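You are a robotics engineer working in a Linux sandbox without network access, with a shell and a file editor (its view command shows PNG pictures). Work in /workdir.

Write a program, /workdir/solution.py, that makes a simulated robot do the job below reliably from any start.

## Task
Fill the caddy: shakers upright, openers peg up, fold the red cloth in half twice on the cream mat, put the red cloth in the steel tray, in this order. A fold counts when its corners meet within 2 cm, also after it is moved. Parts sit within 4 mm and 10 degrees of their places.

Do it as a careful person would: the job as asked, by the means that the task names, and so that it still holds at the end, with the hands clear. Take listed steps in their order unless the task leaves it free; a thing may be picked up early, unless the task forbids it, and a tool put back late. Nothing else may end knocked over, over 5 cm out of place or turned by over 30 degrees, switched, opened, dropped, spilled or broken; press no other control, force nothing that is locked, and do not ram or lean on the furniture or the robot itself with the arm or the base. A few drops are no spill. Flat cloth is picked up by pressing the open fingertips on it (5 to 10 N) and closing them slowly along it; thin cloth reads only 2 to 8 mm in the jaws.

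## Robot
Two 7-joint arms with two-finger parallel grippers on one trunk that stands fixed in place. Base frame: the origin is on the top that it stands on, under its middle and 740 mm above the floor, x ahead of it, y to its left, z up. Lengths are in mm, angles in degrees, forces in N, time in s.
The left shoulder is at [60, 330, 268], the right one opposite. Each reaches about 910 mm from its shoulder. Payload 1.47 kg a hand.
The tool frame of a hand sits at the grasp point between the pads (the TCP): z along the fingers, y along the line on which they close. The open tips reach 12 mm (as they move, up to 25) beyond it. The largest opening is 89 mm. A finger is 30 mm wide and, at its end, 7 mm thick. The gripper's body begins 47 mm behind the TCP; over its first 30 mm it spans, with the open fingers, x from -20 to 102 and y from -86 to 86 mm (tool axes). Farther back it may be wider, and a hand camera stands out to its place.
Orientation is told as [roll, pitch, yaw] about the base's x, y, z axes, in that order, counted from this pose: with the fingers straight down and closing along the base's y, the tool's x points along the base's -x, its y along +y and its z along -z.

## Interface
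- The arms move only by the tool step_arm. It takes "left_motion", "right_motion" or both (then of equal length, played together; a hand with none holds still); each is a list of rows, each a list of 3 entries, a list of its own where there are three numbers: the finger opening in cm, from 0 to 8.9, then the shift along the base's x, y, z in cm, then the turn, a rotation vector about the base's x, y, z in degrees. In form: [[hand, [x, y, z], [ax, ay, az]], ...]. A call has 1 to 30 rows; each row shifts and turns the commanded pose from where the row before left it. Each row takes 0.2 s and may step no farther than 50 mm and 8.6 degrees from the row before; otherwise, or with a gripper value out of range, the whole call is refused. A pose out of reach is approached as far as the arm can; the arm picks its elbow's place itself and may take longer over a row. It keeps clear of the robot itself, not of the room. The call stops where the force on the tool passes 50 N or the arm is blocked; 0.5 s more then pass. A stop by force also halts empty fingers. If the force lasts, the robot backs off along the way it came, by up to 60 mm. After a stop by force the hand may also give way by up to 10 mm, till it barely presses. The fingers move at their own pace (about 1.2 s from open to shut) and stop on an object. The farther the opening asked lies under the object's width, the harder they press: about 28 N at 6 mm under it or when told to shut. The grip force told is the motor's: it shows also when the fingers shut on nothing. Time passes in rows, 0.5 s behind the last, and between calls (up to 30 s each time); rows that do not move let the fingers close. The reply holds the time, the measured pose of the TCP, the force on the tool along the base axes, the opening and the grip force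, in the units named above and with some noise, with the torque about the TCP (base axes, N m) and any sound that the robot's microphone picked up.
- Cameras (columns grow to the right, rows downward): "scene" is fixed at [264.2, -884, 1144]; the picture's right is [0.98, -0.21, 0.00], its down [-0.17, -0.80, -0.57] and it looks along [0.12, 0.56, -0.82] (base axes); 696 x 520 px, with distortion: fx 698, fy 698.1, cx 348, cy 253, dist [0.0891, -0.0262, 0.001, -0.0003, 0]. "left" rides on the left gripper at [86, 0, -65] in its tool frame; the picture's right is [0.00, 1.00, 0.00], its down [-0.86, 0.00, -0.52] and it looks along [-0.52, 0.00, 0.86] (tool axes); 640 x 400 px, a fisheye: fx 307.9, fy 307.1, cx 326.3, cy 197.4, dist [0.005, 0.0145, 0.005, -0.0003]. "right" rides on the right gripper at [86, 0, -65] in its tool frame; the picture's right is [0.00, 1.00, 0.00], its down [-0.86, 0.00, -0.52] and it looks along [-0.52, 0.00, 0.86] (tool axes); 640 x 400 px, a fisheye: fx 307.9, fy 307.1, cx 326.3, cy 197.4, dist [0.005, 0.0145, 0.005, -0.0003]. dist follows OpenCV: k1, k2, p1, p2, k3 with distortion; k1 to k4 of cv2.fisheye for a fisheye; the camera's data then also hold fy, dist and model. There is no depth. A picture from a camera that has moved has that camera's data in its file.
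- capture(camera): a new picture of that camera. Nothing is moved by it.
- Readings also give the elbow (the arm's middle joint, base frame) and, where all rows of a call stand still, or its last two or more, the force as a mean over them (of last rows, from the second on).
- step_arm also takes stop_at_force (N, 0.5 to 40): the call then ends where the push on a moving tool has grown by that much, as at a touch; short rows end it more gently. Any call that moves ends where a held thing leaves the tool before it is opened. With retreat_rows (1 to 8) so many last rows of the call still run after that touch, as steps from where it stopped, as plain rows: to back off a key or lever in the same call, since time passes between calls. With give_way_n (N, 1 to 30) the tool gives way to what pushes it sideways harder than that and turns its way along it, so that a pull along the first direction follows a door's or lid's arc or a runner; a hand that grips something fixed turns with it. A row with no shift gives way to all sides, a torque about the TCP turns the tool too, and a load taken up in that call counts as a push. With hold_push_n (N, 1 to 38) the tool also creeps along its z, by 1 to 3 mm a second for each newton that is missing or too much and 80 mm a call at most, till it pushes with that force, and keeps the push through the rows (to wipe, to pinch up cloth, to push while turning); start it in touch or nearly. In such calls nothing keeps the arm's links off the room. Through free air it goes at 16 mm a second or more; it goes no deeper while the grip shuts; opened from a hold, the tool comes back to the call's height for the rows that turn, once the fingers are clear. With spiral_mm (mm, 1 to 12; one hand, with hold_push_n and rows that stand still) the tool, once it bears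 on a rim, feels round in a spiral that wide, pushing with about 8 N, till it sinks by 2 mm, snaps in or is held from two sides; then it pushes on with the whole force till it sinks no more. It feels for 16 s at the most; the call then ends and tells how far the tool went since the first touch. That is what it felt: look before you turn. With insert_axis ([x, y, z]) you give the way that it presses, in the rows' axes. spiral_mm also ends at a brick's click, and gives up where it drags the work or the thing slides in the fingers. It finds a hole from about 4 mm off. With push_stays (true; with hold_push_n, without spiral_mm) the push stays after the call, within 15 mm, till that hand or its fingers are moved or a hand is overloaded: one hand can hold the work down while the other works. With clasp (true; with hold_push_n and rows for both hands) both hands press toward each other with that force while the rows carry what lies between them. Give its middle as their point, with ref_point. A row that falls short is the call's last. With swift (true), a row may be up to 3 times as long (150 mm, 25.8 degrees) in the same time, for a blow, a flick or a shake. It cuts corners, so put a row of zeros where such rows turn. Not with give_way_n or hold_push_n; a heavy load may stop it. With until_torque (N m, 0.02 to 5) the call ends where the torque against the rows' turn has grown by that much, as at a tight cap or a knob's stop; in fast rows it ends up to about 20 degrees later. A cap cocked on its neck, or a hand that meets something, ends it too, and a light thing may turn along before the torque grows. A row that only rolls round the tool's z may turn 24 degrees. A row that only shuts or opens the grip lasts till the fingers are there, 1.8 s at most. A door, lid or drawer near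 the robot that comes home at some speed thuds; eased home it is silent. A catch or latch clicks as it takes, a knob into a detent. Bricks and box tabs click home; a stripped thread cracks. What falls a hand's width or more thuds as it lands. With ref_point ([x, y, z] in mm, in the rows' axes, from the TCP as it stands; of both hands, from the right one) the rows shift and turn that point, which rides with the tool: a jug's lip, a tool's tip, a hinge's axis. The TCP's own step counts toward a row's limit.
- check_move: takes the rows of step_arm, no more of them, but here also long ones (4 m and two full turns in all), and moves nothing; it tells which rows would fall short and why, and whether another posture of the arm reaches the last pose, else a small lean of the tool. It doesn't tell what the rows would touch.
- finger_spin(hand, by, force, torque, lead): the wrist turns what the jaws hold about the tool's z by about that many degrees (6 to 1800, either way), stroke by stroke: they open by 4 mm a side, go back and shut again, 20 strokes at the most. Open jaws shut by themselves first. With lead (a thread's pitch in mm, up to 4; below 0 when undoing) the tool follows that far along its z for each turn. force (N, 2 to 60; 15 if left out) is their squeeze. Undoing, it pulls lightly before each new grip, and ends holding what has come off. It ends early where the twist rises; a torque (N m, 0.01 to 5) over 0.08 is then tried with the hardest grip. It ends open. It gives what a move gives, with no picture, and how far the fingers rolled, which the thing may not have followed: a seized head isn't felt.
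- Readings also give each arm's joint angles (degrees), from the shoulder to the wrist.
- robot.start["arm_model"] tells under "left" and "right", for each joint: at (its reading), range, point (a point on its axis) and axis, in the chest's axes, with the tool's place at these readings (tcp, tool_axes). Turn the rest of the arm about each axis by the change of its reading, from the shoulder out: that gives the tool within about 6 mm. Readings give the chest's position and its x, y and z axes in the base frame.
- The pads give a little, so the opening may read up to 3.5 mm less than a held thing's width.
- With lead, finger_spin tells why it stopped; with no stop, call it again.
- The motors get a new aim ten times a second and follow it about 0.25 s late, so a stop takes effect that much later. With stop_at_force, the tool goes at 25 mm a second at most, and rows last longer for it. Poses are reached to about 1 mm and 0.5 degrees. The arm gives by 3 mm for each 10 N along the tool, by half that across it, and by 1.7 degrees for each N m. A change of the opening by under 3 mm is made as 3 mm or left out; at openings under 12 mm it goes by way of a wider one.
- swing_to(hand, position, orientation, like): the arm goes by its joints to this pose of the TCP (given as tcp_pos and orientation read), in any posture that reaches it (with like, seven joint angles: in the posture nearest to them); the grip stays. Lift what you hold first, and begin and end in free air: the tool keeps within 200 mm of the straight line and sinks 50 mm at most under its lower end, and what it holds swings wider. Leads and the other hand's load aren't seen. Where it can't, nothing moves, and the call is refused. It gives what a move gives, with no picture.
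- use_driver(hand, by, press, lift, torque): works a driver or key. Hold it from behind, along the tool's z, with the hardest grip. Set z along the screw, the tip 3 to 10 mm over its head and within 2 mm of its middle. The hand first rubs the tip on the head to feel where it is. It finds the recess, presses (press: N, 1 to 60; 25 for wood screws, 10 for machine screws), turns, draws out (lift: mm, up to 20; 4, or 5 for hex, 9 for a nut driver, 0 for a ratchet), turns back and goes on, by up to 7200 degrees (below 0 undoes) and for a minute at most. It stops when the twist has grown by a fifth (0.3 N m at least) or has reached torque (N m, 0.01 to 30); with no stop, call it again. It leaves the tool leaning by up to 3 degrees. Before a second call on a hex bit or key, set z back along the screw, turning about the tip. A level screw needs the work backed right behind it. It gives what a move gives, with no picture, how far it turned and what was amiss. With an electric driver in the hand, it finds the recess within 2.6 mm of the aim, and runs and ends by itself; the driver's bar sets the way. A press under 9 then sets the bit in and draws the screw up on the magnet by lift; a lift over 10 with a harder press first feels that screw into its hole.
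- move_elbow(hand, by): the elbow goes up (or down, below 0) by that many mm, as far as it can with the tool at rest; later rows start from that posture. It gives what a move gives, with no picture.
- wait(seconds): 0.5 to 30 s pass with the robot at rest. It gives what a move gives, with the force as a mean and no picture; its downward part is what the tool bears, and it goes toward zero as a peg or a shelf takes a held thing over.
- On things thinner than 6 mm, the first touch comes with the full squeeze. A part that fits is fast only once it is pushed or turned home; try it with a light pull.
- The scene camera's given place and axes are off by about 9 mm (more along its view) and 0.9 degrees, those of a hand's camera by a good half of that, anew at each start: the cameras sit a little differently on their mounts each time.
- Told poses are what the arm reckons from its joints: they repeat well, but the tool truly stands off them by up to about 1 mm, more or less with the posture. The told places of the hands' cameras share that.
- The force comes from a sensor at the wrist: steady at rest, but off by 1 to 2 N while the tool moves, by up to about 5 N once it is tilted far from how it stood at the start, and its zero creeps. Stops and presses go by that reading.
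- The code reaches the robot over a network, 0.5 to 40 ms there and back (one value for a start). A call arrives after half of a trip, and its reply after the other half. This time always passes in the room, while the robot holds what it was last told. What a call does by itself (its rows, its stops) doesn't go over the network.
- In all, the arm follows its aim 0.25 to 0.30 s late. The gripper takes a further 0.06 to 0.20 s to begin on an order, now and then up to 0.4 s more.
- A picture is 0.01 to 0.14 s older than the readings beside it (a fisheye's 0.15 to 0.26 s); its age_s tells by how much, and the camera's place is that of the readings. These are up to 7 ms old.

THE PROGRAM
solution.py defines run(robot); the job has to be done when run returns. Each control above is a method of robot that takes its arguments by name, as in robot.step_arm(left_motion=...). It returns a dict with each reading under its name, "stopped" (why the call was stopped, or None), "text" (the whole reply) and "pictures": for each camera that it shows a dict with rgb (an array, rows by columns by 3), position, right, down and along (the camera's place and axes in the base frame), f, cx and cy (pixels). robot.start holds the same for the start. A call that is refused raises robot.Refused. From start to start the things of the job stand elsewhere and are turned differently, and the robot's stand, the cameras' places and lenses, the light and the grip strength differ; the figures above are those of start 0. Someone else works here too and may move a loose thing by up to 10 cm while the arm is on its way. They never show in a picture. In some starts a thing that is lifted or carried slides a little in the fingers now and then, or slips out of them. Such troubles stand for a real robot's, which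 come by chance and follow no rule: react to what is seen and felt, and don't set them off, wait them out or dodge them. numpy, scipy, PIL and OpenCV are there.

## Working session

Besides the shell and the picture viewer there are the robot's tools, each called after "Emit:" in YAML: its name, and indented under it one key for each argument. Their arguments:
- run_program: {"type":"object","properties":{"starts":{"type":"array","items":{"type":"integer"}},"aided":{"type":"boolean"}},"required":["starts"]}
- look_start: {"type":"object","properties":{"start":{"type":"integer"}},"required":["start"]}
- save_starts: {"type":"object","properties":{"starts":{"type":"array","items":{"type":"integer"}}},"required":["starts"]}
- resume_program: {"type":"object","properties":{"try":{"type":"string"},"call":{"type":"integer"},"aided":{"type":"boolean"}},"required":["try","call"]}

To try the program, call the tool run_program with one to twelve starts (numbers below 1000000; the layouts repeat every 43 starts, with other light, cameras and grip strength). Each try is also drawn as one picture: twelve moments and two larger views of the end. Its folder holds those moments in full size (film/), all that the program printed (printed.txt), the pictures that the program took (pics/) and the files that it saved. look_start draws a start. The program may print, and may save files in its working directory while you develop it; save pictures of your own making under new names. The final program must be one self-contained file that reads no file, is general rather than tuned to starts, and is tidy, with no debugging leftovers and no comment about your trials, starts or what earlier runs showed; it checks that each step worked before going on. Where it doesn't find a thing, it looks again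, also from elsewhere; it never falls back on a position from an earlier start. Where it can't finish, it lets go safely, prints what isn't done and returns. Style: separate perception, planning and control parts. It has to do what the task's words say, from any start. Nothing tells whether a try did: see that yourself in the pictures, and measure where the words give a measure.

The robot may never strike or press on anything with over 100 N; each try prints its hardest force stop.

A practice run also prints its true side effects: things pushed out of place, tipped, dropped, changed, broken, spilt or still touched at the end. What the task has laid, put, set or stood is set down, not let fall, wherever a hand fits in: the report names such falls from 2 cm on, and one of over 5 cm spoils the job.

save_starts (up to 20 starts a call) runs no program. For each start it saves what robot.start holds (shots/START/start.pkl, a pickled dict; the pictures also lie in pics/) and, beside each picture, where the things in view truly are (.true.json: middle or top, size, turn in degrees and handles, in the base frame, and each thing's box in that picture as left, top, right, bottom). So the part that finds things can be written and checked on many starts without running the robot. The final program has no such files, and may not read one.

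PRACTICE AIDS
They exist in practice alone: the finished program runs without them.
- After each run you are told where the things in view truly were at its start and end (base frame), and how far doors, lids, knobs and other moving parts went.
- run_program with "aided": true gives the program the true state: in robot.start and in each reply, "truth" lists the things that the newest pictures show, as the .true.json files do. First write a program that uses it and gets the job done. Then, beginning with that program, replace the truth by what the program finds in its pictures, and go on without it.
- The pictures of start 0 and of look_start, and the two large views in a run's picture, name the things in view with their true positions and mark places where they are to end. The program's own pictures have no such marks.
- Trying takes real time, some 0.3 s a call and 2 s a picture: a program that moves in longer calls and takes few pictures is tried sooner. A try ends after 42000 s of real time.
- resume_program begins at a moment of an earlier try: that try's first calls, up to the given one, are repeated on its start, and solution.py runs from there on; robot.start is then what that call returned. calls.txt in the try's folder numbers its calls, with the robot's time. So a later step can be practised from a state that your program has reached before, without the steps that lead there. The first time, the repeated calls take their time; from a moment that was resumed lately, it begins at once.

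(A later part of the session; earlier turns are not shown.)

```bash
cd /workdir; cat src/40_rig.py src/50_scout.py src/60_caddy.py
```

```text
# ---------------------------------------------------------------- control: the arms

class Rig:
    """The two arms. A path is a list of poses; `paths` holds one of equal length for each hand."""

    def __init__(self, robot):
        self.robot = robot
        self.state = robot.start
        self.arms = {side: Arm(robot.start, side) for side in SIDES}
        self.opening = {side: min(self.width(side), WIDEST) for side in SIDES}

    def joints(self, side):
        return np.array(self.state[f"{side}_joint angles"], float)

    def width(self, side):
        return self.state[f"{side}_width"]

    def pose(self, side):
        roll, tilt, yaw = self.state[f"{side}_orientation"]
        pose = Pose(np.array(self.state[f"{side}_tcp_pos"], float), yaw, tilt, roll)
        return self.arms[side].wound(pose, self.joints(side))

    def _call(self, control, **arguments):
        try:
            self.state = getattr(self.robot, control)(**arguments)
        except self.robot.Refused as refusal:
            raise Failure(f"a move was refused: {refusal}") from refusal
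        return self.state["stopped"]

    def _row(self, side, start=None, goal=None):
        if start is None:
            return [self.opening[side] / 10, [0.0] * 3, [0.0] * 3]
        return [self.opening[side] / 10, ((goal.point - start.point) / 10).tolist(), start.turn_to(goal).tolist()]

    def _rows(self, paths, step):
        rows, poses = {side: [] for side in paths}, {side: self.pose(side) for side in paths}
        for goals in zip(*paths.values()):
            goals = {side: replace(goal, yaw=poses[side].yaw + wrap(goal.yaw - poses[side].yaw))
                     for side, goal in zip(paths, goals)}
            count = max(row_count(poses[side], goal, np.linalg.norm(goal.point - poses[side].point) / step, 8.5)
                        for side, goal in goals.items())
            for side, goal in goals.items():
                between = [poses[side].towards(goal, k / count) for k in range(count + 1)]
                rows[side] += [self._row(side, *pair) for pair in zip(between, between[1:])]
            poses = goals
        return rows

    def _play(self, rows, **options):
        """Plays rows, 30 a call; tells why they were stopped, if they were."""
        for first in range(0, len(next(iter(rows.values()))), 30):
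            motions = {f"{side}_motion": rows[side][first:first + 30] for side in rows}
            if stopped := self._call("step_arm", **motions, **options):
                return stopped
        return None

    def move(self, paths, opening=None, step=49.0, still=0):
        """Moves through the free air and checks that the hands got there."""
        if opening is not None:
            self.opening.update(dict.fromkeys(paths, opening))
        rows = self._rows(paths, step)
        if stopped := self._play({side: rows[side] + [self._row(side)] * still for side in rows}):
            raise Failure(f"a move was stopped: {stopped}")
        for side, path in paths.items():
            pose = self.pose(side)
            if np.linalg.norm(pose.point - path[-1].point) > 12 or np.linalg.norm(pose.turn_to(path[-1])) > 5:
                raise Failure(f"the {side} hand fell short of its goal")

    def rise(self, side, height):
        pose = self.pose(side)
        if pose.point[2] < height - 5:
            self.move({side: [pose.at_height(height)]}, step=35.0)

    def feel(self, side, path, force, step=5.0):
        """Moves slowly until the hand meets something; tells whether it did."""
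        return self._play(self._rows({side: path}, step), stop_at_force=force) is not None

    def nudge(self, shifts, count):
        """Shifts the hands from where they were last told to be, in so many rows."""
        rows = {side: [[self.opening[side] / 10, (shift / count / 10).tolist(), [0.0] * 3]] * count
                for side, shift in shifts.items()}
        if stopped := self._play(rows):
            raise Failure(f"a move was stopped: {stopped}")

    def pinch(self, sweeps, force):
        """Presses the open fingertips down and shuts them slowly. A hand with a sweep's direction
        goes along it, so that the finger on that side stands still."""
        rows = {}
        for side, sweep in sweeps.items():
            opening = self.opening[side]
            openings = [opening] * 5 + [*np.linspace(opening, 13, 1 + int(np.ceil((opening - 13) / 4)))[1:], 0.0, 0.0]
            shifts = [*(-np.diff(openings[:-2], prepend=opening) / 2), 2.0, 2.0]
            # A row without any shift would last until the fingers are there.
            rows[side] = [[width / 10, ((sweep * shift + UP * 0.01 * (shift > 0)) / 10).tolist(), [0.0] * 3]
                          for width, shift in zip(openings, shifts)]
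            self.opening[side] = 0.0
        if stopped := self._play(rows, hold_push_n=force):
            raise Failure(f"a pinch was stopped: {stopped}")
        self.nudge(dict.fromkeys(sweeps, UP * 0.3), 2)

    def press(self, sides, force):
        """Presses the fingertips down for a moment."""
        self._play({side: [self._row(side)] * 6 for side in sides}, hold_push_n=force)

    def grip(self, sides, opening):
        self.opening.update(dict.fromkeys(sides, opening))
        self._play({side: [self._row(side)] for side in sides})

    def swing(self, side, pose, posture):
        if stopped := self._call("swing_to", hand=side, position=pose.point.tolist(), like=posture.tolist(),
                                 orientation=[float(wrap(angle)) for angle in (pose.roll, pose.tilt, pose.yaw)]):
            raise Failure(f"a move was stopped: {stopped}")

    def settle(self, side, posture):
        """Brings the arm into a posture while the tool stays where it is; in stages, if that is far."""
        pose, joints = self.pose(side), self.joints(side)
        if abs(joints - posture).max() > 10:
            for swing in np.linspace(joints[2], posture[2], 2 + int(abs(joints - posture)[:3].max() / 40))[1:-1]:
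                (between,), (slack,) = self.arms[side].postures([pose], swing)
                if slack > 3:
                    self.swing(side, pose, between)
            self.swing(side, pose, posture)

    def travel(self, side, room, goal, posture, opening=None):
        """Goes round everything in the room to a pose, and ends there in the given posture."""
        arm = self.arms[side]
        way = plan_travel(arm, room, self.pose(side), self.joints(side), goal, max(self.opening[side], opening or 0))
        if way is None:
            raise Failure(f"the {side} hand has no clear way")
        while len(arm.follow(self.joints(side), way)) < len(way) > 4:
            self.settle(side, arm.postures([self.pose(side)])[0][0])
            self.move({side: way[:4]})
            way = way[4:]
        self.move({side: way}, opening, still=1)
        self.settle(side, posture)


# ---------------------------------------------------------------- control: looking

PARK = Pose(np.array([260.0, 330.0, 340.0]), 300.0)          # of the left hand
# The place of the right hand's camera and the hand's yaw for the first views of the table.
OVERVIEWS = (((350.0, -250.0, 420.0), 180.0), ((300.0, -250.0, 400.0), 90.0))
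# What it looks at when these do not show everything.
SEARCH_TARGETS = ((450, -330, 0), (200, -230, 0), (300, -480, 0), (420, -30, 0), (200, 50, 0), (550, -180, 0))


class Scout:
    """Looks with the right hand's camera and keeps `room` up to date."""

    def __init__(self, rig):
        self.rig = rig
        self.arm = rig.arms["right"]
        self.room = Room()
        self.mount = np.zeros(6)
        self.table = None

    def shoot(self):
        return self.rig.robot.capture(camera="right")["pictures"]["right"]

    def look(self):
        return Picture(self.shoot(), self.mount, self.table)

    def look_at(self, target, distance, yaws=range(0, 360, 15), aims=(0, 15)):
        """A picture of the target from the best pose that the hand can get to."""
        rig = self.rig
        (left,) = arm_balls(rig.arms["left"], [rig.pose("left")], rig.joints("left")[None], WIDEST)
        room = replace(self.room, other_arm=left[left[:, 3] > 10] + (0, 0, 0, 10))
        for pose, posture in plan_looks(self.arm, room, target, distance, yaws, aims)[:12]:
            if plan_travel(self.arm, room, rig.pose("right"), rig.joints("right"), pose, rig.opening["right"]) is not None:
                rig.travel("right", room, pose, posture)
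                return self.look()
        raise Failure("there is no place to look from")

    def park_left(self):
        start = self.rig.pose("left")
        raised = start.at_height(max(start.point[2], PARK.point[2]))
        self.rig.move({"left": [raised, replace(raised, point=PARK.point, yaw=raised.yaw + 60)]})
        self.rig.swing("left", PARK, self.rig.arms["left"].postures([PARK])[0][0])

    def unwind(self):
        """Turns the right hand away from the end of its wrist's range."""
        start = self.rig.pose("right")
        turn = self.arm.sense * np.clip(self.rig.joints("right")[6], -80, 80)
        self.rig.move({"right": [replace(start, yaw=start.yaw + turn)]})

    def overviews(self):
        shots = []
        for place, yaw in OVERVIEWS:
            pose = Pose(np.zeros(3), yaw, CAMERA_LEAN).carrying(CAMERA, np.array(place))
            (posture,), _ = self.arm.postures([pose])
            self.rig.travel("right", self.room, self.arm.wound(pose, posture), posture)
            shots.append(self.shoot())
        return shots

    def search(self, pictures, find, what, first_targets=()):
        """What find(pictures) gives, with pictures from elsewhere added until it gives something."""
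        for target in (*first_targets, *SEARCH_TARGETS):
            if (found := find(pictures)) is not None:
                return found
            try:
                pictures.append(self.look_at(np.array(target, float), 380.0))
            except Failure as failure:
                print(f"A look was left out: {failure}")
        if (found := find(pictures)) is None:
            raise Failure(f"{what} was not found")
        return found

    def survey(self):
        """Finds the mat, calibrates the camera on the cloth and measures the surroundings; gives the pictures."""
        self.park_left()
        self.unwind()
        shots = self.overviews()
        self.table = table_colour(shots)
        pictures = [Picture(shot, self.mount, self.table) for shot in shots]
        self.find_surroundings(pictures)
        middle = self.room.mat.middle
        azimuth = bearing(middle - self.arm.shoulder)
        for distance, turn in ((240.0, 60), (380.0, 150), (240.0, 240)):
            pictures.append(self.look_at(middle, distance, yaws=azimuth + turn + np.array([0, -15, 15, -30, 30])))
        self.mount = calibrate_mount([picture.shot for picture in pictures[-3:]], shots, self.table, middle)
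        pictures = [Picture(picture.shot, self.mount, self.table) for picture in pictures]
        self.find_surroundings(pictures)
        return pictures

    def find_surroundings(self, pictures):
        room = self.room
        room.mat = self.search(pictures, lambda seen: find_mat(seen, room.mat), "the mat")
        room.wall = find_wall(pictures, room.mat)
        room.tray = self.search(pictures, lambda seen: find_tray(seen, room.tray), "the tray")

    def find_parts(self, pictures):
        """Finds the caddy and the parts that are not in it yet."""
        room = self.room
        room.caddy = self.search(pictures, lambda seen: find_caddy(seen, room.filled), "the caddy")
        wanted = [kind for hole, (kind, _, _) in enumerate(HOLES) if hole not in room.filled]
        loose = []
        for kind in dict.fromkeys(wanted):
            def enough(seen):
                parts = find_parts(seen, kind, room.floor)
                return parts[:wanted.count(kind)] if len(parts) >= wanted.count(kind) else None

            loose += self.search(pictures, enough, f"the {kind.name}")
        room.loose = tuple(loose)

    def check_caddy(self):
        """Looks into the caddy, and closer where a part seems missing; notes which holes are filled and gives the pictures."""
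        room = self.room
        pictures = [self.look_at(room.caddy.middle, 290.0, yaws=room.caddy.angle + np.arange(0, 360, 30))]
        fitted, share = fit_caddy(pictures, room.caddy, room.filled)
        guesses = [fitted] if share > 0.6 else [room.caddy, fitted, find_caddy(pictures, room.filled) or fitted]
        room.caddy = max(guesses, key=lambda caddy: len(filled_holes(pictures, caddy)))
        for hole in room.filled:
            if hole not in filled_holes(pictures, room.caddy):
                pictures.append(self.look_at(seated(room.caddy, hole).middle, 260.0, aims=(0,)))
        room.filled = filled_holes(pictures, room.caddy)
        print("  check", round(share, 2), sorted(room.filled), len(pictures))
        return pictures

    def check_tray(self):
        """Looks at the tray again, which may have the cloth in it."""
        room = self.room
        pictures = [self.look_at(level(room.tray.middle, 0), 360.0)]
        room.tray = self.search(pictures, lambda seen: find_tray(seen, room.tray, ["cloth"]), "the tray")
        print("  tray", room.tray.middle.round(1), round(room.tray.angle, 1))

    def find_parts_anew(self):
        """Looks for the caddy and the parts again, first where the hand is."""
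        pictures = []
        try:
            pictures.append(self.look_at(level(self.rig.pose("right").point, 0), 300.0))
        except Failure as failure:
            print(f"A look was left out: {failure}")
        pictures += [Picture(shot, self.mount, self.table) for shot in self.overviews()]
        self.room.caddy = self.search(pictures, lambda seen: find_caddy(seen, self.room.filled), "the caddy")
        self.find_parts(pictures + self.check_caddy())


# ---------------------------------------------------------------- control: filling the caddy

RIGHT = ("right",)
DEPTH = CADDY_TOP - CADDY_FLOOR
# Where the hole is felt for, along and across the hand: a part may have slid in the fingers.
PROBES = ((0, 0), (2, 0), (-2, 0), (4, 0), (-4, 0), (0, 1.6), (0, -1.6), (6, 0), (-6, 0))


class CaddyFiller:
    """Puts the shakers and then the openers into their holes with the right hand."""

    def __init__(self, rig, scout):
        self.rig, self.scout, self.room, self.arm = rig, scout, scout.room, rig.arms["right"]
        self.load = None        # the held part, in the tool frame
        self.missed = None      # the part that last seemed gone at the look just before the grip

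    def fill(self, pictures):
        """Fills the caddy, going by the pictures until something turns out to be elsewhere."""
        for attempt in range(14):
            try:
                if attempt:
                    self.rig.rise("right", HOVER)
                    self.scout.find_parts_anew()
                else:
                    self.scout.find_parts(pictures)
                while len(self.room.filled) < len(HOLES):
                    self.move_part()
                self.scout.check_caddy()
                if len(self.room.filled) == len(HOLES):
                    return
                print("! A part is not in its hole: looking for it.")
            except Failure as failure:
                print(f"! Looking again, because {failure}.")
        raise Failure("not every part got into its hole")

    def move_part(self):
        hole, part, goal, transfer = self.approach()
        self.take(part, transfer.grip)
        try:
            if goal.in_caddy:
                self.insert(hole, transfer.seat)
                self.room.filled |= {hole}
            else:
                self.set_down(transfer.seat.carrying(self.load.foot, goal.foot))
                self.room.loose += (goal,)
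        except Failure:
            if self.holds():
                self.put_back(transfer.grip)
            raise
        finally:
            self.release()

    def choose(self):
        """The next hole, its part, where that goes now and how. Shakers come before openers."""
        goals = {hole: seated(self.room.caddy, hole) for hole in range(len(HOLES)) if hole not in self.room.filled}
        holes = sorted(goals, key=lambda hole: np.linalg.norm(goals[hole].foot - self.arm.shoulder))
        for openers in (False, True):
            jobs = [(hole, part) for hole in holes for part in self.room.loose
                    if part.kind is goals[hole].kind and (part.kind is OPENER) == openers]
            for hole, part in jobs:
                if (transfer := plan_transfer(self.arm, self.room, part, goals[hole])) is not None:
                    return hole, part, goals[hole], transfer
            for hole, part in jobs:
                if (shunt := plan_shunt(self.arm, self.room, part, goals[hole])) is not None:
                    return hole, part, *shunt
        raise Failure(f"the hand cannot get at the {goals[holes[0]].kind.name}")

    def approach(self):
        """Brings the open hand over the next part and measures it from there."""
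        for _ in range(4):
            hole, part, goal, transfer = self.choose()
            self.rig.travel("right", self.room, transfer.grip.at_height(HOVER), transfer.joints, transfer.opening)
            seen = self.measure(part)
            print("  seen", part.kind.name, part.foot.round(1), seen and (seen.foot.round(1), round(float(bearing(seen.axis) - bearing(part.axis)), 1)))
            if seen is None:
                break
            self.room.loose = (*self.room.without(part).loose, seen)
            turn = wrap(bearing(seen.axis) - bearing(part.axis))
            if np.linalg.norm(seen.middle - part.middle) < 8 and abs(turn) < 12:
                grip = grip_on(seen, transfer.grip.yaw + turn, transfer.grip.tilt)
                return hole, seen, goal, replace(transfer, grip=grip)
        raise Failure(f"the {part.kind.name} is not where it was")

    def measure(self, part):
        """Measures a part from here and, if a glare spoils that, from beside here."""
        hover = self.rig.pose("right")
        asides = [hover.moved(heading(hover.yaw + turn) * 60) for turn in (90, -90, 0, 180)]
        pictures = [self.scout.look()]
        seen = measure_part(pictures, part)
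        for pose in [pose for pose in asides if passable(self.arm, self.room, self.rig.joints("right"), straight(
                hover, pose), self.rig.opening["right"], 10.0) is not None][:2]:
            if seen is None:
                self.rig.move({"right": [pose]}, still=1)
                pictures.append(self.scout.look())
                seen = measure_part(pictures, part)
        return seen

    def holds(self):
        return self.load is not None and -4.5 < self.rig.width("right") - 2 * self.load.kind.radius < 2.5

    def take(self, part, grip):
        rig = self.rig
        rig.move({"right": [grip.at_height(HOVER), grip.moved(UP * (45 if part.upright else 25))]}, still=1)
        seen, score = fit_part([self.scout.look()], part, (4.0, 2.0))
        print("  again", round(score, 2), (seen.middle - part.middle).round(1))
        found_again = self.missed is not None and np.linalg.norm(self.missed.middle - part.middle) < 4
        if not found_again and (score < 0.25 or np.linalg.norm(seen.middle - part.middle) > 9):
            self.missed = part
            raise Failure(f"the {part.kind.name} has moved")
        if rig.feel("right", [grip, grip], 9.0):
            raise Failure(f"the fingers met something on the way to the {part.kind.name}")
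        rig.grip(RIGHT, 2 * part.kind.radius - 8)
        self.load = part.held_in(rig.pose("right"))
        if not self.holds():
            self.release()
            raise Failure(f"the {part.kind.name} is not between the fingers")
        self.room.loose = self.room.without(part).loose

    def carry(self, plan_way, seat):
        room = replace(self.room, allowance=1.5)
        way = plan_way(self.arm, room, self.load, self.rig.pose("right"), self.rig.joints("right"), seat)
        if way is None:
            raise Failure(f"there is no clear way for the {self.load.kind.name}")
        self.rig.move({"right": way}, still=2)
        if not self.holds():
            raise Failure(f"the {self.load.kind.name} slipped out of the fingers")

    def sight(self, hole, seat):
        """Carries the part to where its hole is in view, and tells the seat as measured from there."""
        room = self.room
        for _ in range(3):
            seat = seat.carrying(self.load.foot, seated(room.caddy, hole).foot)
            self.carry(plan_sighting, seat)
            pictures, held = [self.scout.look()], [self.load.carried_by(self.rig.pose("right"))]
            caddy, share = fit_caddy(pictures, room.caddy, room.filled, held)
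            print("  caddy", caddy.middle.round(1), round(caddy.angle, 1), "share", round(share, 2), "shift", (seated(caddy, hole).foot - seated(room.caddy, hole).foot).round(1))
            if share > 0.55 or (share > 0.33 and np.linalg.norm(caddy.middle - room.caddy.middle) < 3.5):
                room.caddy = caddy
                return seat.carrying(self.load.foot, seated(caddy, hole).foot)
            if (caddy := find_caddy(pictures, room.filled, held)) is None:
                break
            seat, room.caddy = replace(seat, yaw=seat.yaw + wrap(caddy.angle - room.caddy.angle)), caddy
        raise Failure("the caddy is not where it was")

    def insert(self, hole, seat):
        """Lowers the held part to the floor of its hole, and tries beside there if it meets the rim."""
        rig = self.rig
        seat = self.sight(hole, seat)
        self.carry(plan_lowering, seat)
        for along, across in PROBES:
            aim = seat.moved(heading(seat.yaw) * along + heading(seat.yaw + 90) * across)
            rig.move({"right": [aim.at_height(rig.pose("right").point[2])]})
            if self.sinks(aim) or self.sinks(aim):
                print("  inserted", hole, (rig.pose("right").point - seat.point).round(1))
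                return
            print("! rim", hole, along, across, (rig.pose("right").point - seat.point).round(1))
            rig.move({"right": [rig.pose("right").moved(UP * 6)]})
        raise Failure(f"the {self.load.kind.name} does not go into its hole")

    def sinks(self, seat):
        """Lowers the held part until it meets something; tells whether that is the floor of its hole."""
        heights = [*np.arange(DEPTH + 8, DEPTH - 5, -1.7), *np.arange(DEPTH - 8, 3, -4.0), *np.arange(3, -6, -2.0)]
        now = self.rig.pose("right").point[2] - seat.point[2]
        self.rig.feel("right", [seat.moved(UP * height) for height in heights if height < now], 4.0)
        if not self.holds():
            raise Failure(f"the {self.load.kind.name} slipped out of the fingers")
        return self.rig.pose("right").point[2] < seat.point[2] + DEPTH / 2

    def set_down(self, seat):
        self.carry(plan_lowering, seat)
        self.rig.feel("right", [seat.moved(UP * 10), seat.moved(-UP * 3)], 4.0, step=3.0)

    def put_back(self, grip):
        """Sets the held part down where it was, or else right under the hand."""
        try:
            self.set_down(grip)
        except Failure:
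            self.rig.feel("right", [self.rig.pose("right").at_height(20.0)], 4.0)

    def release(self):
        """Lets go and draws the fingers back and up."""
        width, self.load = 2 * self.load.kind.radius, None
        pose = self.rig.pose("right").moved(UP * 1.0)
        self.rig.move({"right": [pose]})
        self.rig.grip(RIGHT, max(width, self.rig.width("right")) + 9)
        self.rig.move({"right": [pose.moved(-pose.axes[:, 2] * 25)]}, step=25.0)
        self.rig.rise("right", HOVER)
```

```bash
cd /workdir; cat dev/r4.py dev/var.py dev/spy.py; cat tools/mk.py tools/p.py tools/f2.py; ls; ls tries 2>/dev/null | tail -3
```

```text
class DevFolder(ClothFolder):
    S=[]
    def __init__(self,rig,scout):
        super().__init__(rig,scout); pickle.dump((scout.mount, scout.table), open('mount.pkl','wb'))
    def truth(self):
        t=[t for t in SPY.truth if t['name']=='red cloth']
        return t[0] if t else None
    def record(self,tag,**values):
        room,rig=self.room,self.rig; t=self.truth(); e=dict(tag=tag,n=SPY.n,w=[rig.width(s) for s in SIDES],tips=[room.mat.local(rig.pose(s).to_base(UP*25)) for s in SIDES],poses=[vars(rig.pose(s)) for s in SIDES],time=rig.state['time'],
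            mat=vars(room.mat),tray=vars(room.tray),seen_cloth=self.cloth and self.cloth.corners,**{k:(vars(v) if isinstance(v,Placed) else v) for k,v in values.items()})
        if t:
            o=np.array(t['own_corners'],float); e.update(c=room.mat.local(o),z=o[:,2],t=t,hull=room.mat.local(np.array(t['corners'],float)))
            print('  TRUE',tag,np.c_[e['c'],e['z']].round().astype(int).tolist(),'top',t['top_z'])
        self.S.append(e); pickle.dump(dict(v=VARIANT,S=self.S),open('stages.pkl','wb'))
    def measure(self,folds):
        r=super().measure(folds); self.record(f'm{folds}'); return r
    def note(self,tag,**values):
        second=any(e['tag']=='m1' for e in self.S)
        if tag in('lift','laid','pat') and SPY.truth: self.scout.shoot()
        self.record(tag,**values)
        if tag=='lift' and second and VARIANT.get('stop'): raise SystemExit
ClothFolder=DevFolder
_real=run
def run(robot):
    global VARIANT
    VARIANT=v=VAR.get(tuple(robot.start['left_tcp_pos']),{}); print(v)
    for k,x in v.items():
        if k=='ir': HEM_PLACES['right']=x
        elif k=='cl': CREASE_INSETS['left']=x
        elif k=='stop': pass
        elif k=='il': HEM_PLACES['left']=x
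        elif k=='hem': globals()['HEM_PINCH']=Pinch(*x)
        elif k=='corner': globals()['CORNER_PINCH']=Pinch(x[0]+8,x[2],x[0],x[1])
        elif k=='nocaddy':
            def parts(self,pictures):
                room=self.room; room.caddy=find_caddy(pictures); room.loose=tuple(p for kind in (SALT,MINT,SPICE) for p in find_parts(pictures,kind,room.floor)[:1])
            CaddyFiller.fill=parts
        elif k!='start': assert k in globals(); globals()[k]=x
    _real(robot)
import pickle,sys
def write(table,out='/workdir/dev/_var.py'):
    V={tuple(pickle.load(open(f'/workdir/shots/{s}/start.pkl','rb'))['left_tcp_pos']):dict(v,start=s) for s,v in table.items()}
    assert len(V)==len(table); open(out,'w').write('\nVAR='+repr(V)+'\n'); print(list(table))


import sys, time, pickle, traceback
class Spy:
    """Development only: logs every call and keeps the truth away from the program."""
    def __init__(s, robot):
        s._r=robot; s.start=robot.start; s.Refused=robot.Refused; s.n=0; s.truth=robot.start.get('truth') or []; s.log=[]; s.last=robot.start
    def __getattr__(s, name):
        f=getattr(s._r,name)
        def call(**kw):
            t=time.time(); s.n+=1
            opts={k:(np.round(v,2).tolist() if isinstance(v,(list,float)) else v) for k,v in kw.items() if not k.endswith('_motion')}
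            try: r=f(**kw)
            except s.Refused as e:
                print(f'#{s.n} {name} REFUSED {e}'); raise
            s.log.append((s.n,name,kw,{k:v for k,v in r.items() if k!='pictures'}))
            if name=='capture':
                s.truth=r.get('truth') or s.truth; print(f'#{s.n} capture {kw["camera"]}')
                for t in r.get('truth') or []:
                    if t['name']=='red cloth' and SHOW_CLOTH: print('   CLOTH',np.array(t['own_corners']).astype(int).tolist(),'top',t['top_z'])
            elif name=='check_move': print(f'#{s.n} check', {k:v for k,v in r.items() if k not in('pictures','truth')})
            else:
                s.last=r; hs=[h for h in('left','right') if h+'_motion' in kw or kw.get('hand')==h] or ['right']
                rows=len(kw.get(hs[0]+'_motion',[])); note=[l for l in r['text'].split('\n') if l and not l.startswith(('left_','right_','time','chest','left joints','right joints','stopped'))]
                print(f"#{s.n} [{r['time']:.1f}] {name}{rows or ''} {opts or ''} "+' | '.join(f"{h[0]} p{r[h+'_tcp_pos']} o{r[h+'_orientation']} F{r[h+'_wrist_force']} w{r[h+'_width']} g{r[h+'_finger_force']} j{np.round(r[h+'_joint angles']).astype(int).tolist()}" for h in hs)+f" ({time.time()-t:.0f}s)"+(f" STOP {r['stopped'][:75]}" if r['stopped'] else '')+(f" NOTE {note}" if note else ''))
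            return r
        return call
SHOW_CLOTH=False
_run=run
def run(robot):
    global SPY
    out=sys.stdout; sys.stdout=open('out.txt','w',buffering=1); SPY=Spy(robot)
    try: _run(SPY)
    except BaseException: traceback.print_exc(file=sys.stdout); print("!! "+traceback.format_exc().strip().split("\n")[-1])
    finally:
        pickle.dump(SPY.log,open('log.pkl','wb')); sys.stdout.close(); sys.stdout=out
        print(''.join(l for l in open('out.txt') if l.startswith(('Done','Not done','!')))[:500])
# kinematic mock of the control with perception stubbed
import sys,os,pickle; sys.path.insert(0,'/workdir/dev'); sys.path.insert(0,'/workdir/tools'); os.chdir('/workdir')
import p, load, mock, numpy as np, time
G=load.G
for st in sys.argv[1:]:
    if '=' in st: exec(st,G); continue
    st=int(st)
    start,room,cloth,c=p.setup(st); t=time.time()
    m=mock.Mock(st,G,mock.CL); rig=G['Rig'](m); scout=G['Scout'](rig); scout.room=room; scout.look=lambda:None; scout.park_left(); scout.unwind()
    G['cloth_reach']=lambda *a:1.0; G['cloth_shift']=lambda *a:np.zeros(3); G['edge_distance']=lambda *a:120.; G['find_tray']=lambda *a:room.tray
    f=G['ClothFolder'](rig,scout); n=[0]
    def fc(seen,near,angle):
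        n[0]+=1
        return cloth if n[0]==1 else G['Cloth'](G['Placed'](near if n[0]<4 else room.tray.middle,angle).corners(G['SHAPES'][min(n[0]-1,2)].size))
    G['find_cloth']=fc; G['print']=lambda *a: print(*a) if a[0].startswith('!') else None
    f.rig.width=lambda s:7.0; f.fold_twice(); f.put_in_tray(); print(st,'ok',round(m.st['time']),round(time.time()-t))
import sys,time; sys.path.insert(0,'/workdir/tools')
from load import *
import load
def setup(st):
    start=pickle.load(open(f'shots/{st}/start.pkl','rb')); T={}
    for f in glob.glob(f'shots/{st}/**/*.true.json',recursive=True)+glob.glob(f'shots/{st+43}/**/*.true.json',recursive=True):
        t=json.load(open(f)); T.update({x['name']:x for x in (t if isinstance(t,list) else t['things'])})
    mat=Placed(level(T['cream mat']['top'],0),T['cream mat']['yaw']+90); mat=replace(mat,angle=wrap(2*mat.angle)/2)
    T.setdefault('steel tray',dict(centre=mat.at(205,-295),yaw=mat.angle)); T.setdefault('stall caddy',dict(centre=mat.at(-80,-365),yaw=mat.angle))
    tray=Placed(level(T['steel tray']['centre'],0),mat.angle+wrap(2*(T['steel tray']['yaw']-mat.angle))/2)
    cn=[n for n in T if 'caddy' in n][0]; c=T[cn]
    caddy=Placed(level(c.get('centre',c.get('top')),CADDY_TOP),c['yaw'])
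    room=Room(mat=mat,tray=tray,wall=Placed(mat.at(365),mat.angle),caddy=caddy,filled=frozenset(range(5)))
    o=np.array(T['red cloth']['own_corners'],float)[[1,2,3,0]]*(1,1,0)
    return start,room,Cloth(o),c
def check(st):
    start,room,cloth,c=setup(st); arms={s:Arm(start,s) for s in SIDES}; t=time.time()
    G=load.G; strokes,mid=plan_first_fold(arms,room,cloth); t1=time.time()-t; half=Cloth(Placed(mid,room.mat.angle).corners((191,283))); packet=Cloth(Placed(mid+heading(room.mat.angle+90)*70,room.mat.angle).corners((191,141))); c1=0
    if strokes is None: print(st,'NONE'); return
    s2,cost=plan_second_fold(arms,room,half); tw=plan_tow(arms['right'],room,packet); k=packet.corners
    J=lambda x:str(x.joints[[1,2,6]].round().astype(int).tolist()).replace(' ','')
    f=lambda s:' '.join(J(x) for x in s.values())
    print(st,room.mat.middle[:2].round(),round(room.mat.angle),'end',room.mat.local(k[1]).round(),f'{t1:.1f}s',f(strokes),'|',round(cost,1),f(s2),'|',tw and J(tw))
if __name__=='__main__':
  for st in sys.argv[1:]:
    if '=' in st: exec(st,load.G); print(st)
    else: check(int(st))
import sys; sys.path.insert(0,'/workdir/tools')
from load import *
from st import runs,I,loc,sp
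for r in runs(sys.argv[1]):
    try: D=pickle.load(open(r+'/stages.pkl','rb'))
    except Exception: print(r[-8:],'-'); continue
    S=D['S']; o=r.split('start')[1]+': '+' '.join(f'{k}={v}'.replace(' ','') for k,v in D['v'].items() if k!='start'); folds=0
    for i,s in enumerate(S):
        t=s['tag']; c=s.get('c')
        if t=='pre' and S[i-1]['tag']=='m1':
            m=S[i-1]; c=m['c']; h=m['hull']; far=h[np.argsort(h[:,0])[2:]].mean(0)
            o+=f" at R{I(s['tips'][0]-(c[2]+c[3])/2)} L{I(s['tips'][1]-far)}"
        if t=='lift' and i>3: o+=f" w{s['w'][0]}"+(f"/{s['w'][1]}" if s['w'][1]<20 else '')
        if t=='m1' and S[i-1]['tag']=='laid': o+=f" L{I(c[0]-c[3])} R{I(c[1]-c[2])}"
        if t=='m2' and S[i-1]['tag']=='laid':
            d=c-c[3]; o+=f" *{sp(np.c_[c,s['z']]):.0f}* {I(d[:3])[1:-1]}"+(f" z{I(s['z'])}" if s['z'].max()>12 else '')+f" t{s['t']['top_z']:.0f}"
            if S[i-2]['tag']=='tow': o+=f" out{(abs(loc(s['tray'],s['t']['corners']))-(132,102)).max():.0f}"
    print(o)
dev
exp
pics
runs
shots
solution.py
src
start0
tools
view
```

```bash
cd /workdir; ls runs | tail -15; cat tools/st.py tools/load.py; cat src/30_arm.py
```

```text
029_start55
029_start56
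029_start57
030_start11
030_start15
030_start16
030_start17
030_start18
030_start21
030_start29
030_start30
030_start35
030_start41
030_start6
030_start8
import sys,glob,pickle,numpy as np,itertools
def runs(n): return sorted(glob.glob(f'/workdir/runs/{n}_start*'),key=lambda r:int(r.split('start')[1]))
def I(x): return str(np.round(x).astype(int).tolist()).replace(' ','')
sp=lambda c:max(np.linalg.norm(a-b) for a,b in itertools.combinations(c,2))
def loc(P,pts):
    a=np.radians(P['angle']); return (np.array(pts,float)-P['middle'])[...,:2]@np.array([[np.cos(a),-np.sin(a)],[np.sin(a),np.cos(a)]])
if __name__=='__main__':
  for run in runs(sys.argv[1]):
    try: D=pickle.load(open(run+'/stages.pkl','rb'))
    except Exception: print(run,'-'); continue
    o=run.split('start')[1]+': '+' '.join(f'{k}={v}'.replace(' ','') for k,v in D['v'].items() if k!='start'); last=None; picks=0
    for s in D['S']:
        t=s['tag']
        if t=='lift': o+=f" w{s['w'][0]}/{s['w'][1]}"; picks+=1
        if t[0]!='m' or t=='m0' or 'c' not in s or not (picks or last=='m2a'): continue
        last=t
        c=s['c']; picks=0
        if t=='m1': o+=f" |1 L{I(c[0]-c[3])} R{I(c[1]-c[2])}"
        else:
            d=c-c[3]; o+=f" |2 *{sp(c):.0f}/{sp(np.c_[c,s['z']]):.0f}* 0{I(d[0])} 1{I(d[1])} 2{I(d[2])} z{I(s['z'])}"
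            if c[3][1]<-100: o+=f" tray{I(loc(s['tray'],s['seen_cloth']))}"
    print(o)
import sys,glob,json,pickle,cv2,numpy as np,os
G={}
exec(''.join(open(f).read() for f in sorted(glob.glob('/workdir/src/*.py'))),G)
def shot(path):
    j=json.load(open(path.replace('.png','.json'))); j['rgb']=cv2.imread(path)[...,::-1].copy(); return j
def pic(run,n,cam='right'):
    m,t=pickle.load(open(f'/workdir/runs/{run}/mount.pkl','rb')); return G['Picture'](shot(f'/workdir/runs/{run}/pics/{int(n):03d}_{cam}.png'),m,t)
def pics(run,cam='right'): return sorted(int(os.path.basename(f)[:3]) for f in glob.glob(f'/workdir/runs/{run}/pics/*_{cam}.png'))[1:]
globals().update({k:v for k,v in G.items() if not k.startswith('__')})
def captures(run,cam='right'):
    """spy call number -> picture number"""
    ns=[n for n,name,kw,r in pickle.load(open(f'/workdir/runs/{run}/log.pkl','rb')) if name=='capture' and kw['camera']==cam]
    return dict(zip(ns,pics(run,cam)))
def stages(run): return pickle.load(open(f'/workdir/runs/{run}/stages.pkl','rb'))['S']
def stage_pic(run,s,cam='right'):
    c=captures(run,cam); return pic(run,c[max(n for n in c if n<=s['n'])],cam)
def topview(p,g):
    px=p.project(g.points).astype(np.float32); return cv2.remap(p.shot['rgb'][...,::-1],px[...,0],px[...,1],1)


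# ---------------------------------------------------------------- planning: the arm and the room

CAMERA = np.array([86.0, 0.0, -65.0])       # in the tool frame
CAMERA_AXES = np.array([[0.0, 1, 0], [-0.86, 0, -0.52], [-0.52, 0, 0.86]]).T   # right, down, along
CAMERA_LEAN = 31.0                          # the tilt at which the camera looks straight down
WRIST = np.array([0.0, 0.0, -247.0])
FINGER_HALF_WIDTH = 15.0
WIDEST = 89.0                               # opening of the fingers
BASE_RADIUS = 66.0
MAST_RADIUS = 50.0                          # the robot's post, at the base's origin


def tip_reach(opening):
    """How far the fingertips reach beyond the TCP."""
    return 25.0 - 13.0 * (opening / WIDEST) ** 2.4


def hand_balls(opening):
    """Balls (x, y, z, radius) in the tool frame that cover the hand and the wrist."""
    tip, half = tip_reach(opening), opening / 2
    balls = [(0, 0, z, 48) for z in (-150, -200, -247)] + [(58, 0, -105, 14)]
    for side in (-1, 1):
        balls += [(x, side * (half + 4), tip - back, 4) for x in (-11, 0, 11) for back in (4, 14, 24)]
        balls += [(x, side * (half + 8), tip - back, 9) for x in (-7, 7) for back in (35, 48)]
        balls += [(x, side * (half + 21), tip - 66, 13) for x in (-5, 5)]
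        balls += [(0, side * (half + 24), -66, 20), (0, side * 20, -68, 27), (0, side * 20, -110, 34),
                  (-45, side * 10, -98, 24), (86, side * 10, -74, 22)]
    return np.array(balls, float)


def part_balls(part):
    """Balls (x, y, z, radius) that stand for a part."""
    rims = [part.circle(along, part.kind.radius - 4, 8) for along in np.linspace(4, part.kind.length - 4, 4)]
    return np.c_[np.concatenate(rims), np.full(32, 4.0)]


class Arm:
    """The kinematics of one arm. Joint angles may come in batches, one posture a row."""

    def __init__(self, start, side):
        model, chest = start["arm_model"][side], np.array(start["chest position"])
        self.zero = np.array(model["at"])
        self.limits = np.array(model["range"])
        self.points = np.array(model["point"]) + chest
        self.axes = unit(np.array(model["axis"]))
        self.tcp = np.array(model["tcp"]) + chest
        self.tool = np.array(model["tool_axes"]).T
        self.shoulder = self.points[0]
        self.sense = np.sign(self.axes[0, 2])

    def frames(self, joints):
        """The joints' points and axes, the TCP and the tool's axes."""
        turn, shift = np.tile(np.eye(3), (len(joints), 1, 1)), np.zeros((len(joints), 3))
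        points, axes = [], []
        for point, axis, angle in zip(self.points, self.axes, np.radians(joints - self.zero).T):
            points.append(turn @ point + shift)
            axes.append(turn @ axis)
            turn = turn @ Rotation.from_rotvec(angle[:, None] * axis).as_matrix()
            shift = points[-1] - turn @ point
        return np.stack(points, 1), np.stack(axes, 1), turn @ self.tcp + shift, turn @ self.tool

    def _solve(self, joints, poses, free, rounds):
        """The least change of the free joints that reaches the poses, and whether it does."""
        goals, goal_axes = np.array([p.point for p in poses]), np.array([p.axes for p in poses])
        for _ in range(rounds):
            points, axes, tcp, tool = self.frames(joints)
            slopes = np.concatenate([np.cross(axes, tcp[:, None] - points) / 1000, axes], axis=2) * free[:, None]
            turn = Rotation.from_matrix(goal_axes @ tool.transpose(0, 2, 1)).as_rotvec()
            error = np.concatenate([(goals - tcp) / 1000, turn], axis=1)
            pull = np.linalg.solve(slopes.transpose(0, 2, 1) @ slopes + 1e-5 * np.eye(6), error[..., None])
            step = np.degrees(slopes @ pull)[..., 0]
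            joints = joints + step * np.minimum(1, 20 / (abs(step).max(axis=1, keepdims=True) + 1e-9))
        return joints, np.linalg.norm(error, axis=1) < 2e-3

    def slack(self, joints):
        """How far the postures are from the nearest joint limit."""
        return np.minimum(joints - self.limits[:, 0], self.limits[:, 1] - joints).min(axis=-1)

    def azimuth(self, pose):
        return bearing(pose.to_base(WRIST) - self.shoulder)

    def wound(self, pose, joints):
        """The pose with its yaw counted in whole turns as the wrist stands in that posture."""
        expected = self.azimuth(pose) + 180 - self.sense * joints[6]
        return replace(pose, yaw=expected + wrap(pose.yaw - expected))

    def postures(self, poses, swing=0.0):
        """The elbow-up postures for the poses and their slack, which is -1 out of reach.
        `swing` is the angle of the third joint, which leans the elbow aside."""
        seeds = np.array([[self.sense * self.azimuth(p) - swing, -15, swing, 135, 0, 60,
                           self.sense * wrap(180 + self.azimuth(p) - p.yaw)] for p in poses])
        joints, reached = self._solve(seeds, poses, np.array([1.0, 1, 0, 1, 1, 1, 1]), 30)
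        joints[:, 6] = wrap(joints[:, 6])
        return joints, np.where(reached, self.slack(joints), -1.0)

    def leaning(self, pose, lean):
        """The posture for a pose in which the upper arm leans to its left by about that angle, or None."""
        (joints,), _ = self.postures([pose])
        turn = np.degrees(np.arctan(lean / (joints[1] or 1.0)))
        joints[:3] += self.sense * turn, np.copysign(np.hypot(joints[1], lean), joints[1]) - joints[1], -self.sense * turn
        (joints,), (reached,) = self._solve(joints[None], [pose], np.array([1.0, 0, 1, 1, 1, 1, 1]), 12)
        joints[6] = wrap(joints[6])
        return joints if reached else None

    def follow(self, joints, poses):
        """The postures that the arm takes along closely spaced poses, as far as it gets."""
        path = []
        for pose in poses:
            (joints,), (reached,) = self._solve(joints[None], [pose], np.ones(7), 4)
            if not reached or self.slack(joints) < 2:
                break
            path.append(joints)

    def arc(self, start, goal, inward=0.0, step=40.0):
        """Closely spaced poses from start to goal on which the wrist goes round the shoulder,
        halfway drawn `inward` by so much."""
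        spokes = [level(pose.to_base(WRIST) - self.shoulder, 0) for pose in (start, goal)]
        radii, angles = np.linalg.norm(spokes, axis=1), [bearing(spoke) for spoke in spokes]

        def at(share):
            pose = start.towards(goal, share)
            spoke = heading(np.interp(share, (0, 1), angles)) * (np.interp(share, (0, 1), radii) - inward * np.sin(np.pi * share))
            return pose.carrying(WRIST, self.shoulder + spoke).at_height(pose.point[2])

        length = np.linalg.norm(np.diff([at(share).point for share in np.linspace(0, 1, 9)], axis=0), axis=1).sum()
        return [at(share) for share in np.linspace(0, 1, 1 + row_count(start, goal, length / step))[1:]]

    def link_balls(self, joints):
        """Balls along the upper arm and the forearm, for each posture."""
        points = self.frames(joints)[0]
        chain = [points[:, a] + share * (points[:, b] - points[:, a])
                 for a, b in ((1, 2), (3, 5)) for share in (0.0, 0.25, 0.5, 0.75, 1.0)]
        radii = np.tile([62.0, 55, 50, 50, 55, 55, 50, 45, 45, 48], (len(joints), 1))
        return np.dstack([np.stack(chain, 1), radii])


def row_count(start, goal, least=1.0, turn=8.0):
    """How many rows the turn from start to goal takes, or `least` if that is more."""
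    angle = np.hypot(goal.tilt - start.tilt, abs(goal.yaw - start.yaw) + abs(goal.roll - start.roll))
    return int(np.ceil(max(least, angle / turn, 1.0)))


def straight(start, goal, step=40.0):
    count = row_count(start, goal, np.linalg.norm(goal.point - start.point) / step)
    return [start.towards(goal, k / count) for k in range(1, count + 1)]


def outside(*excesses):
    """The distance from a solid, given how far points lie beyond each of its pairs of faces."""
    excesses = np.array(np.broadcast_arrays(*excesses))
    return np.linalg.norm(np.maximum(excesses, 0), axis=0) + np.minimum(excesses.max(axis=0), 0)


@dataclass
class Room:
    """What is known of the table. `filled` holds the numbers of the caddy's filled holes;
    with an `allowance` the things count as that much smaller; `other_arm` holds balls that cover it."""
    mat: Placed = None
    wall: Placed = None
    tray: Placed = None
    caddy: Placed = None
    loose: tuple = ()
    filled: frozenset = frozenset()
    allowance: float = 0.0
    other_arm: tuple = ()

    @property
    def seated(self):
        return [seated(self.caddy, hole) for hole in self.filled]

    def without(self, part):
        return replace(self, loose=tuple(other for other in self.loose if other is not part))

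    def floor(self, points):
        """The height on which a part would rest at the points."""
        boxes = ((self.mat, MAT_SIZE, MAT_TOP), (self.tray, TRAY_SIZE, TRAY_FLOOR), (self.caddy, CADDY_SIZE, CADDY_TOP))
        return np.max([top * (abs(box.local(points)) < np.array(size) / 2).all(axis=-1)
                       for box, size, top in boxes], axis=0)

    def inland(self, point):
        """How far at least a point is from the table's edge, going by what stands on the table."""
        corners = np.concatenate([self.mat.corners(MAT_SIZE), self.tray.corners(TRAY_SIZE),
                                  self.caddy.corners(CADDY_SIZE)])
        return cv2.pointPolygonTest(cv2.convexHull(corners[:, :2].astype(np.float32)), point[:2].tolist(), True)

    def bare(self, part):
        """Whether a part would rest on the bare table there, with room round it."""
        balls = part_balls(part)
        off_mat = (abs(self.mat.local(balls[:, :3])) > np.array(MAT_SIZE) / 2 + 8).any(axis=1).all()
        return off_mat and self.inland(part.middle) > 25 and self.gaps(balls * (1, 1, 0, 1) + (0, 0, 10, 0), steep=10.0) > 20

    def gaps(self, balls, steep=1.0):
        """The least distance of each set of balls from the things in the room. Heights over the
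        table, the mat and the caddy count `steep` times, for the fingers may come close to these."""
        points, radii = balls[..., :3], balls[..., 3] - self.allowance

        def over(top):
            return (points[..., 2] - radii - top) * steep + radii

        gaps = [over(0.0), np.hypot(points[..., 0], points[..., 1]) - MAST_RADIUS]
        if self.wall is not None:
            gaps.append(-self.wall.local(points)[..., 0] - 20)
        for box, size, height in ((self.mat, MAT_SIZE, over(MAT_TOP)), (self.caddy, CADDY_SIZE, over(CADDY_TOP)),
                                  (self.tray, TRAY_SIZE, points[..., 2] - TRAY_RIM)):
            if box is not None:
                beyond = abs(box.local(points)) - np.array(size) / 2
                gaps.append(outside(beyond[..., 0], beyond[..., 1], height))
        for part in (*self.loose, *self.seated):
            along = (points - part.middle) @ part.axis
            aside = np.linalg.norm(points - part.middle - along[..., None] * part.axis, axis=-1)
            gaps.append(outside(abs(along) - part.kind.length / 2, aside - part.kind.radius))
        gaps += [np.linalg.norm(points - ball[:3], axis=-1) - ball[3] for ball in self.other_arm]
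        return (np.min(gaps, axis=0) - radii).min(axis=-1)


def placed_balls(poses, balls):
    """Balls of the tool frame in the base frame, one set a pose."""
    return np.array([np.c_[pose.to_base(balls[:, :3]), balls[:, 3]] for pose in poses])


def arm_balls(arm, poses, joints, opening):
    """Balls that cover the hand and the arm, one set a pose."""
    return np.concatenate([placed_balls(poses, hand_balls(opening)), arm.link_balls(joints) + (0, 0, 0, 8)], axis=1)


def clearances(arm, room, poses, joints, opening):
    """For each pose: how clear the hand and the arm are of the room and of the robot itself."""
    hand, links = placed_balls(poses, hand_balls(opening)), arm.link_balls(joints)
    spoke = hand[..., :3] - arm.shoulder
    base = outside(np.hypot(spoke[..., 0], spoke[..., 1]) - BASE_RADIUS, spoke[..., 2]) - hand[..., 3]
    upper = links[:, None, :5] - hand[:, :, None] * (1, 1, 1, -1)
    own = np.minimum(base.min(axis=1), (np.linalg.norm(upper[..., :3], axis=-1) - upper[..., 3]).min(axis=(1, 2)))
    return np.min([room.gaps(hand, steep=6.0), room.gaps(links[:, 2:]), own], axis=0)
```

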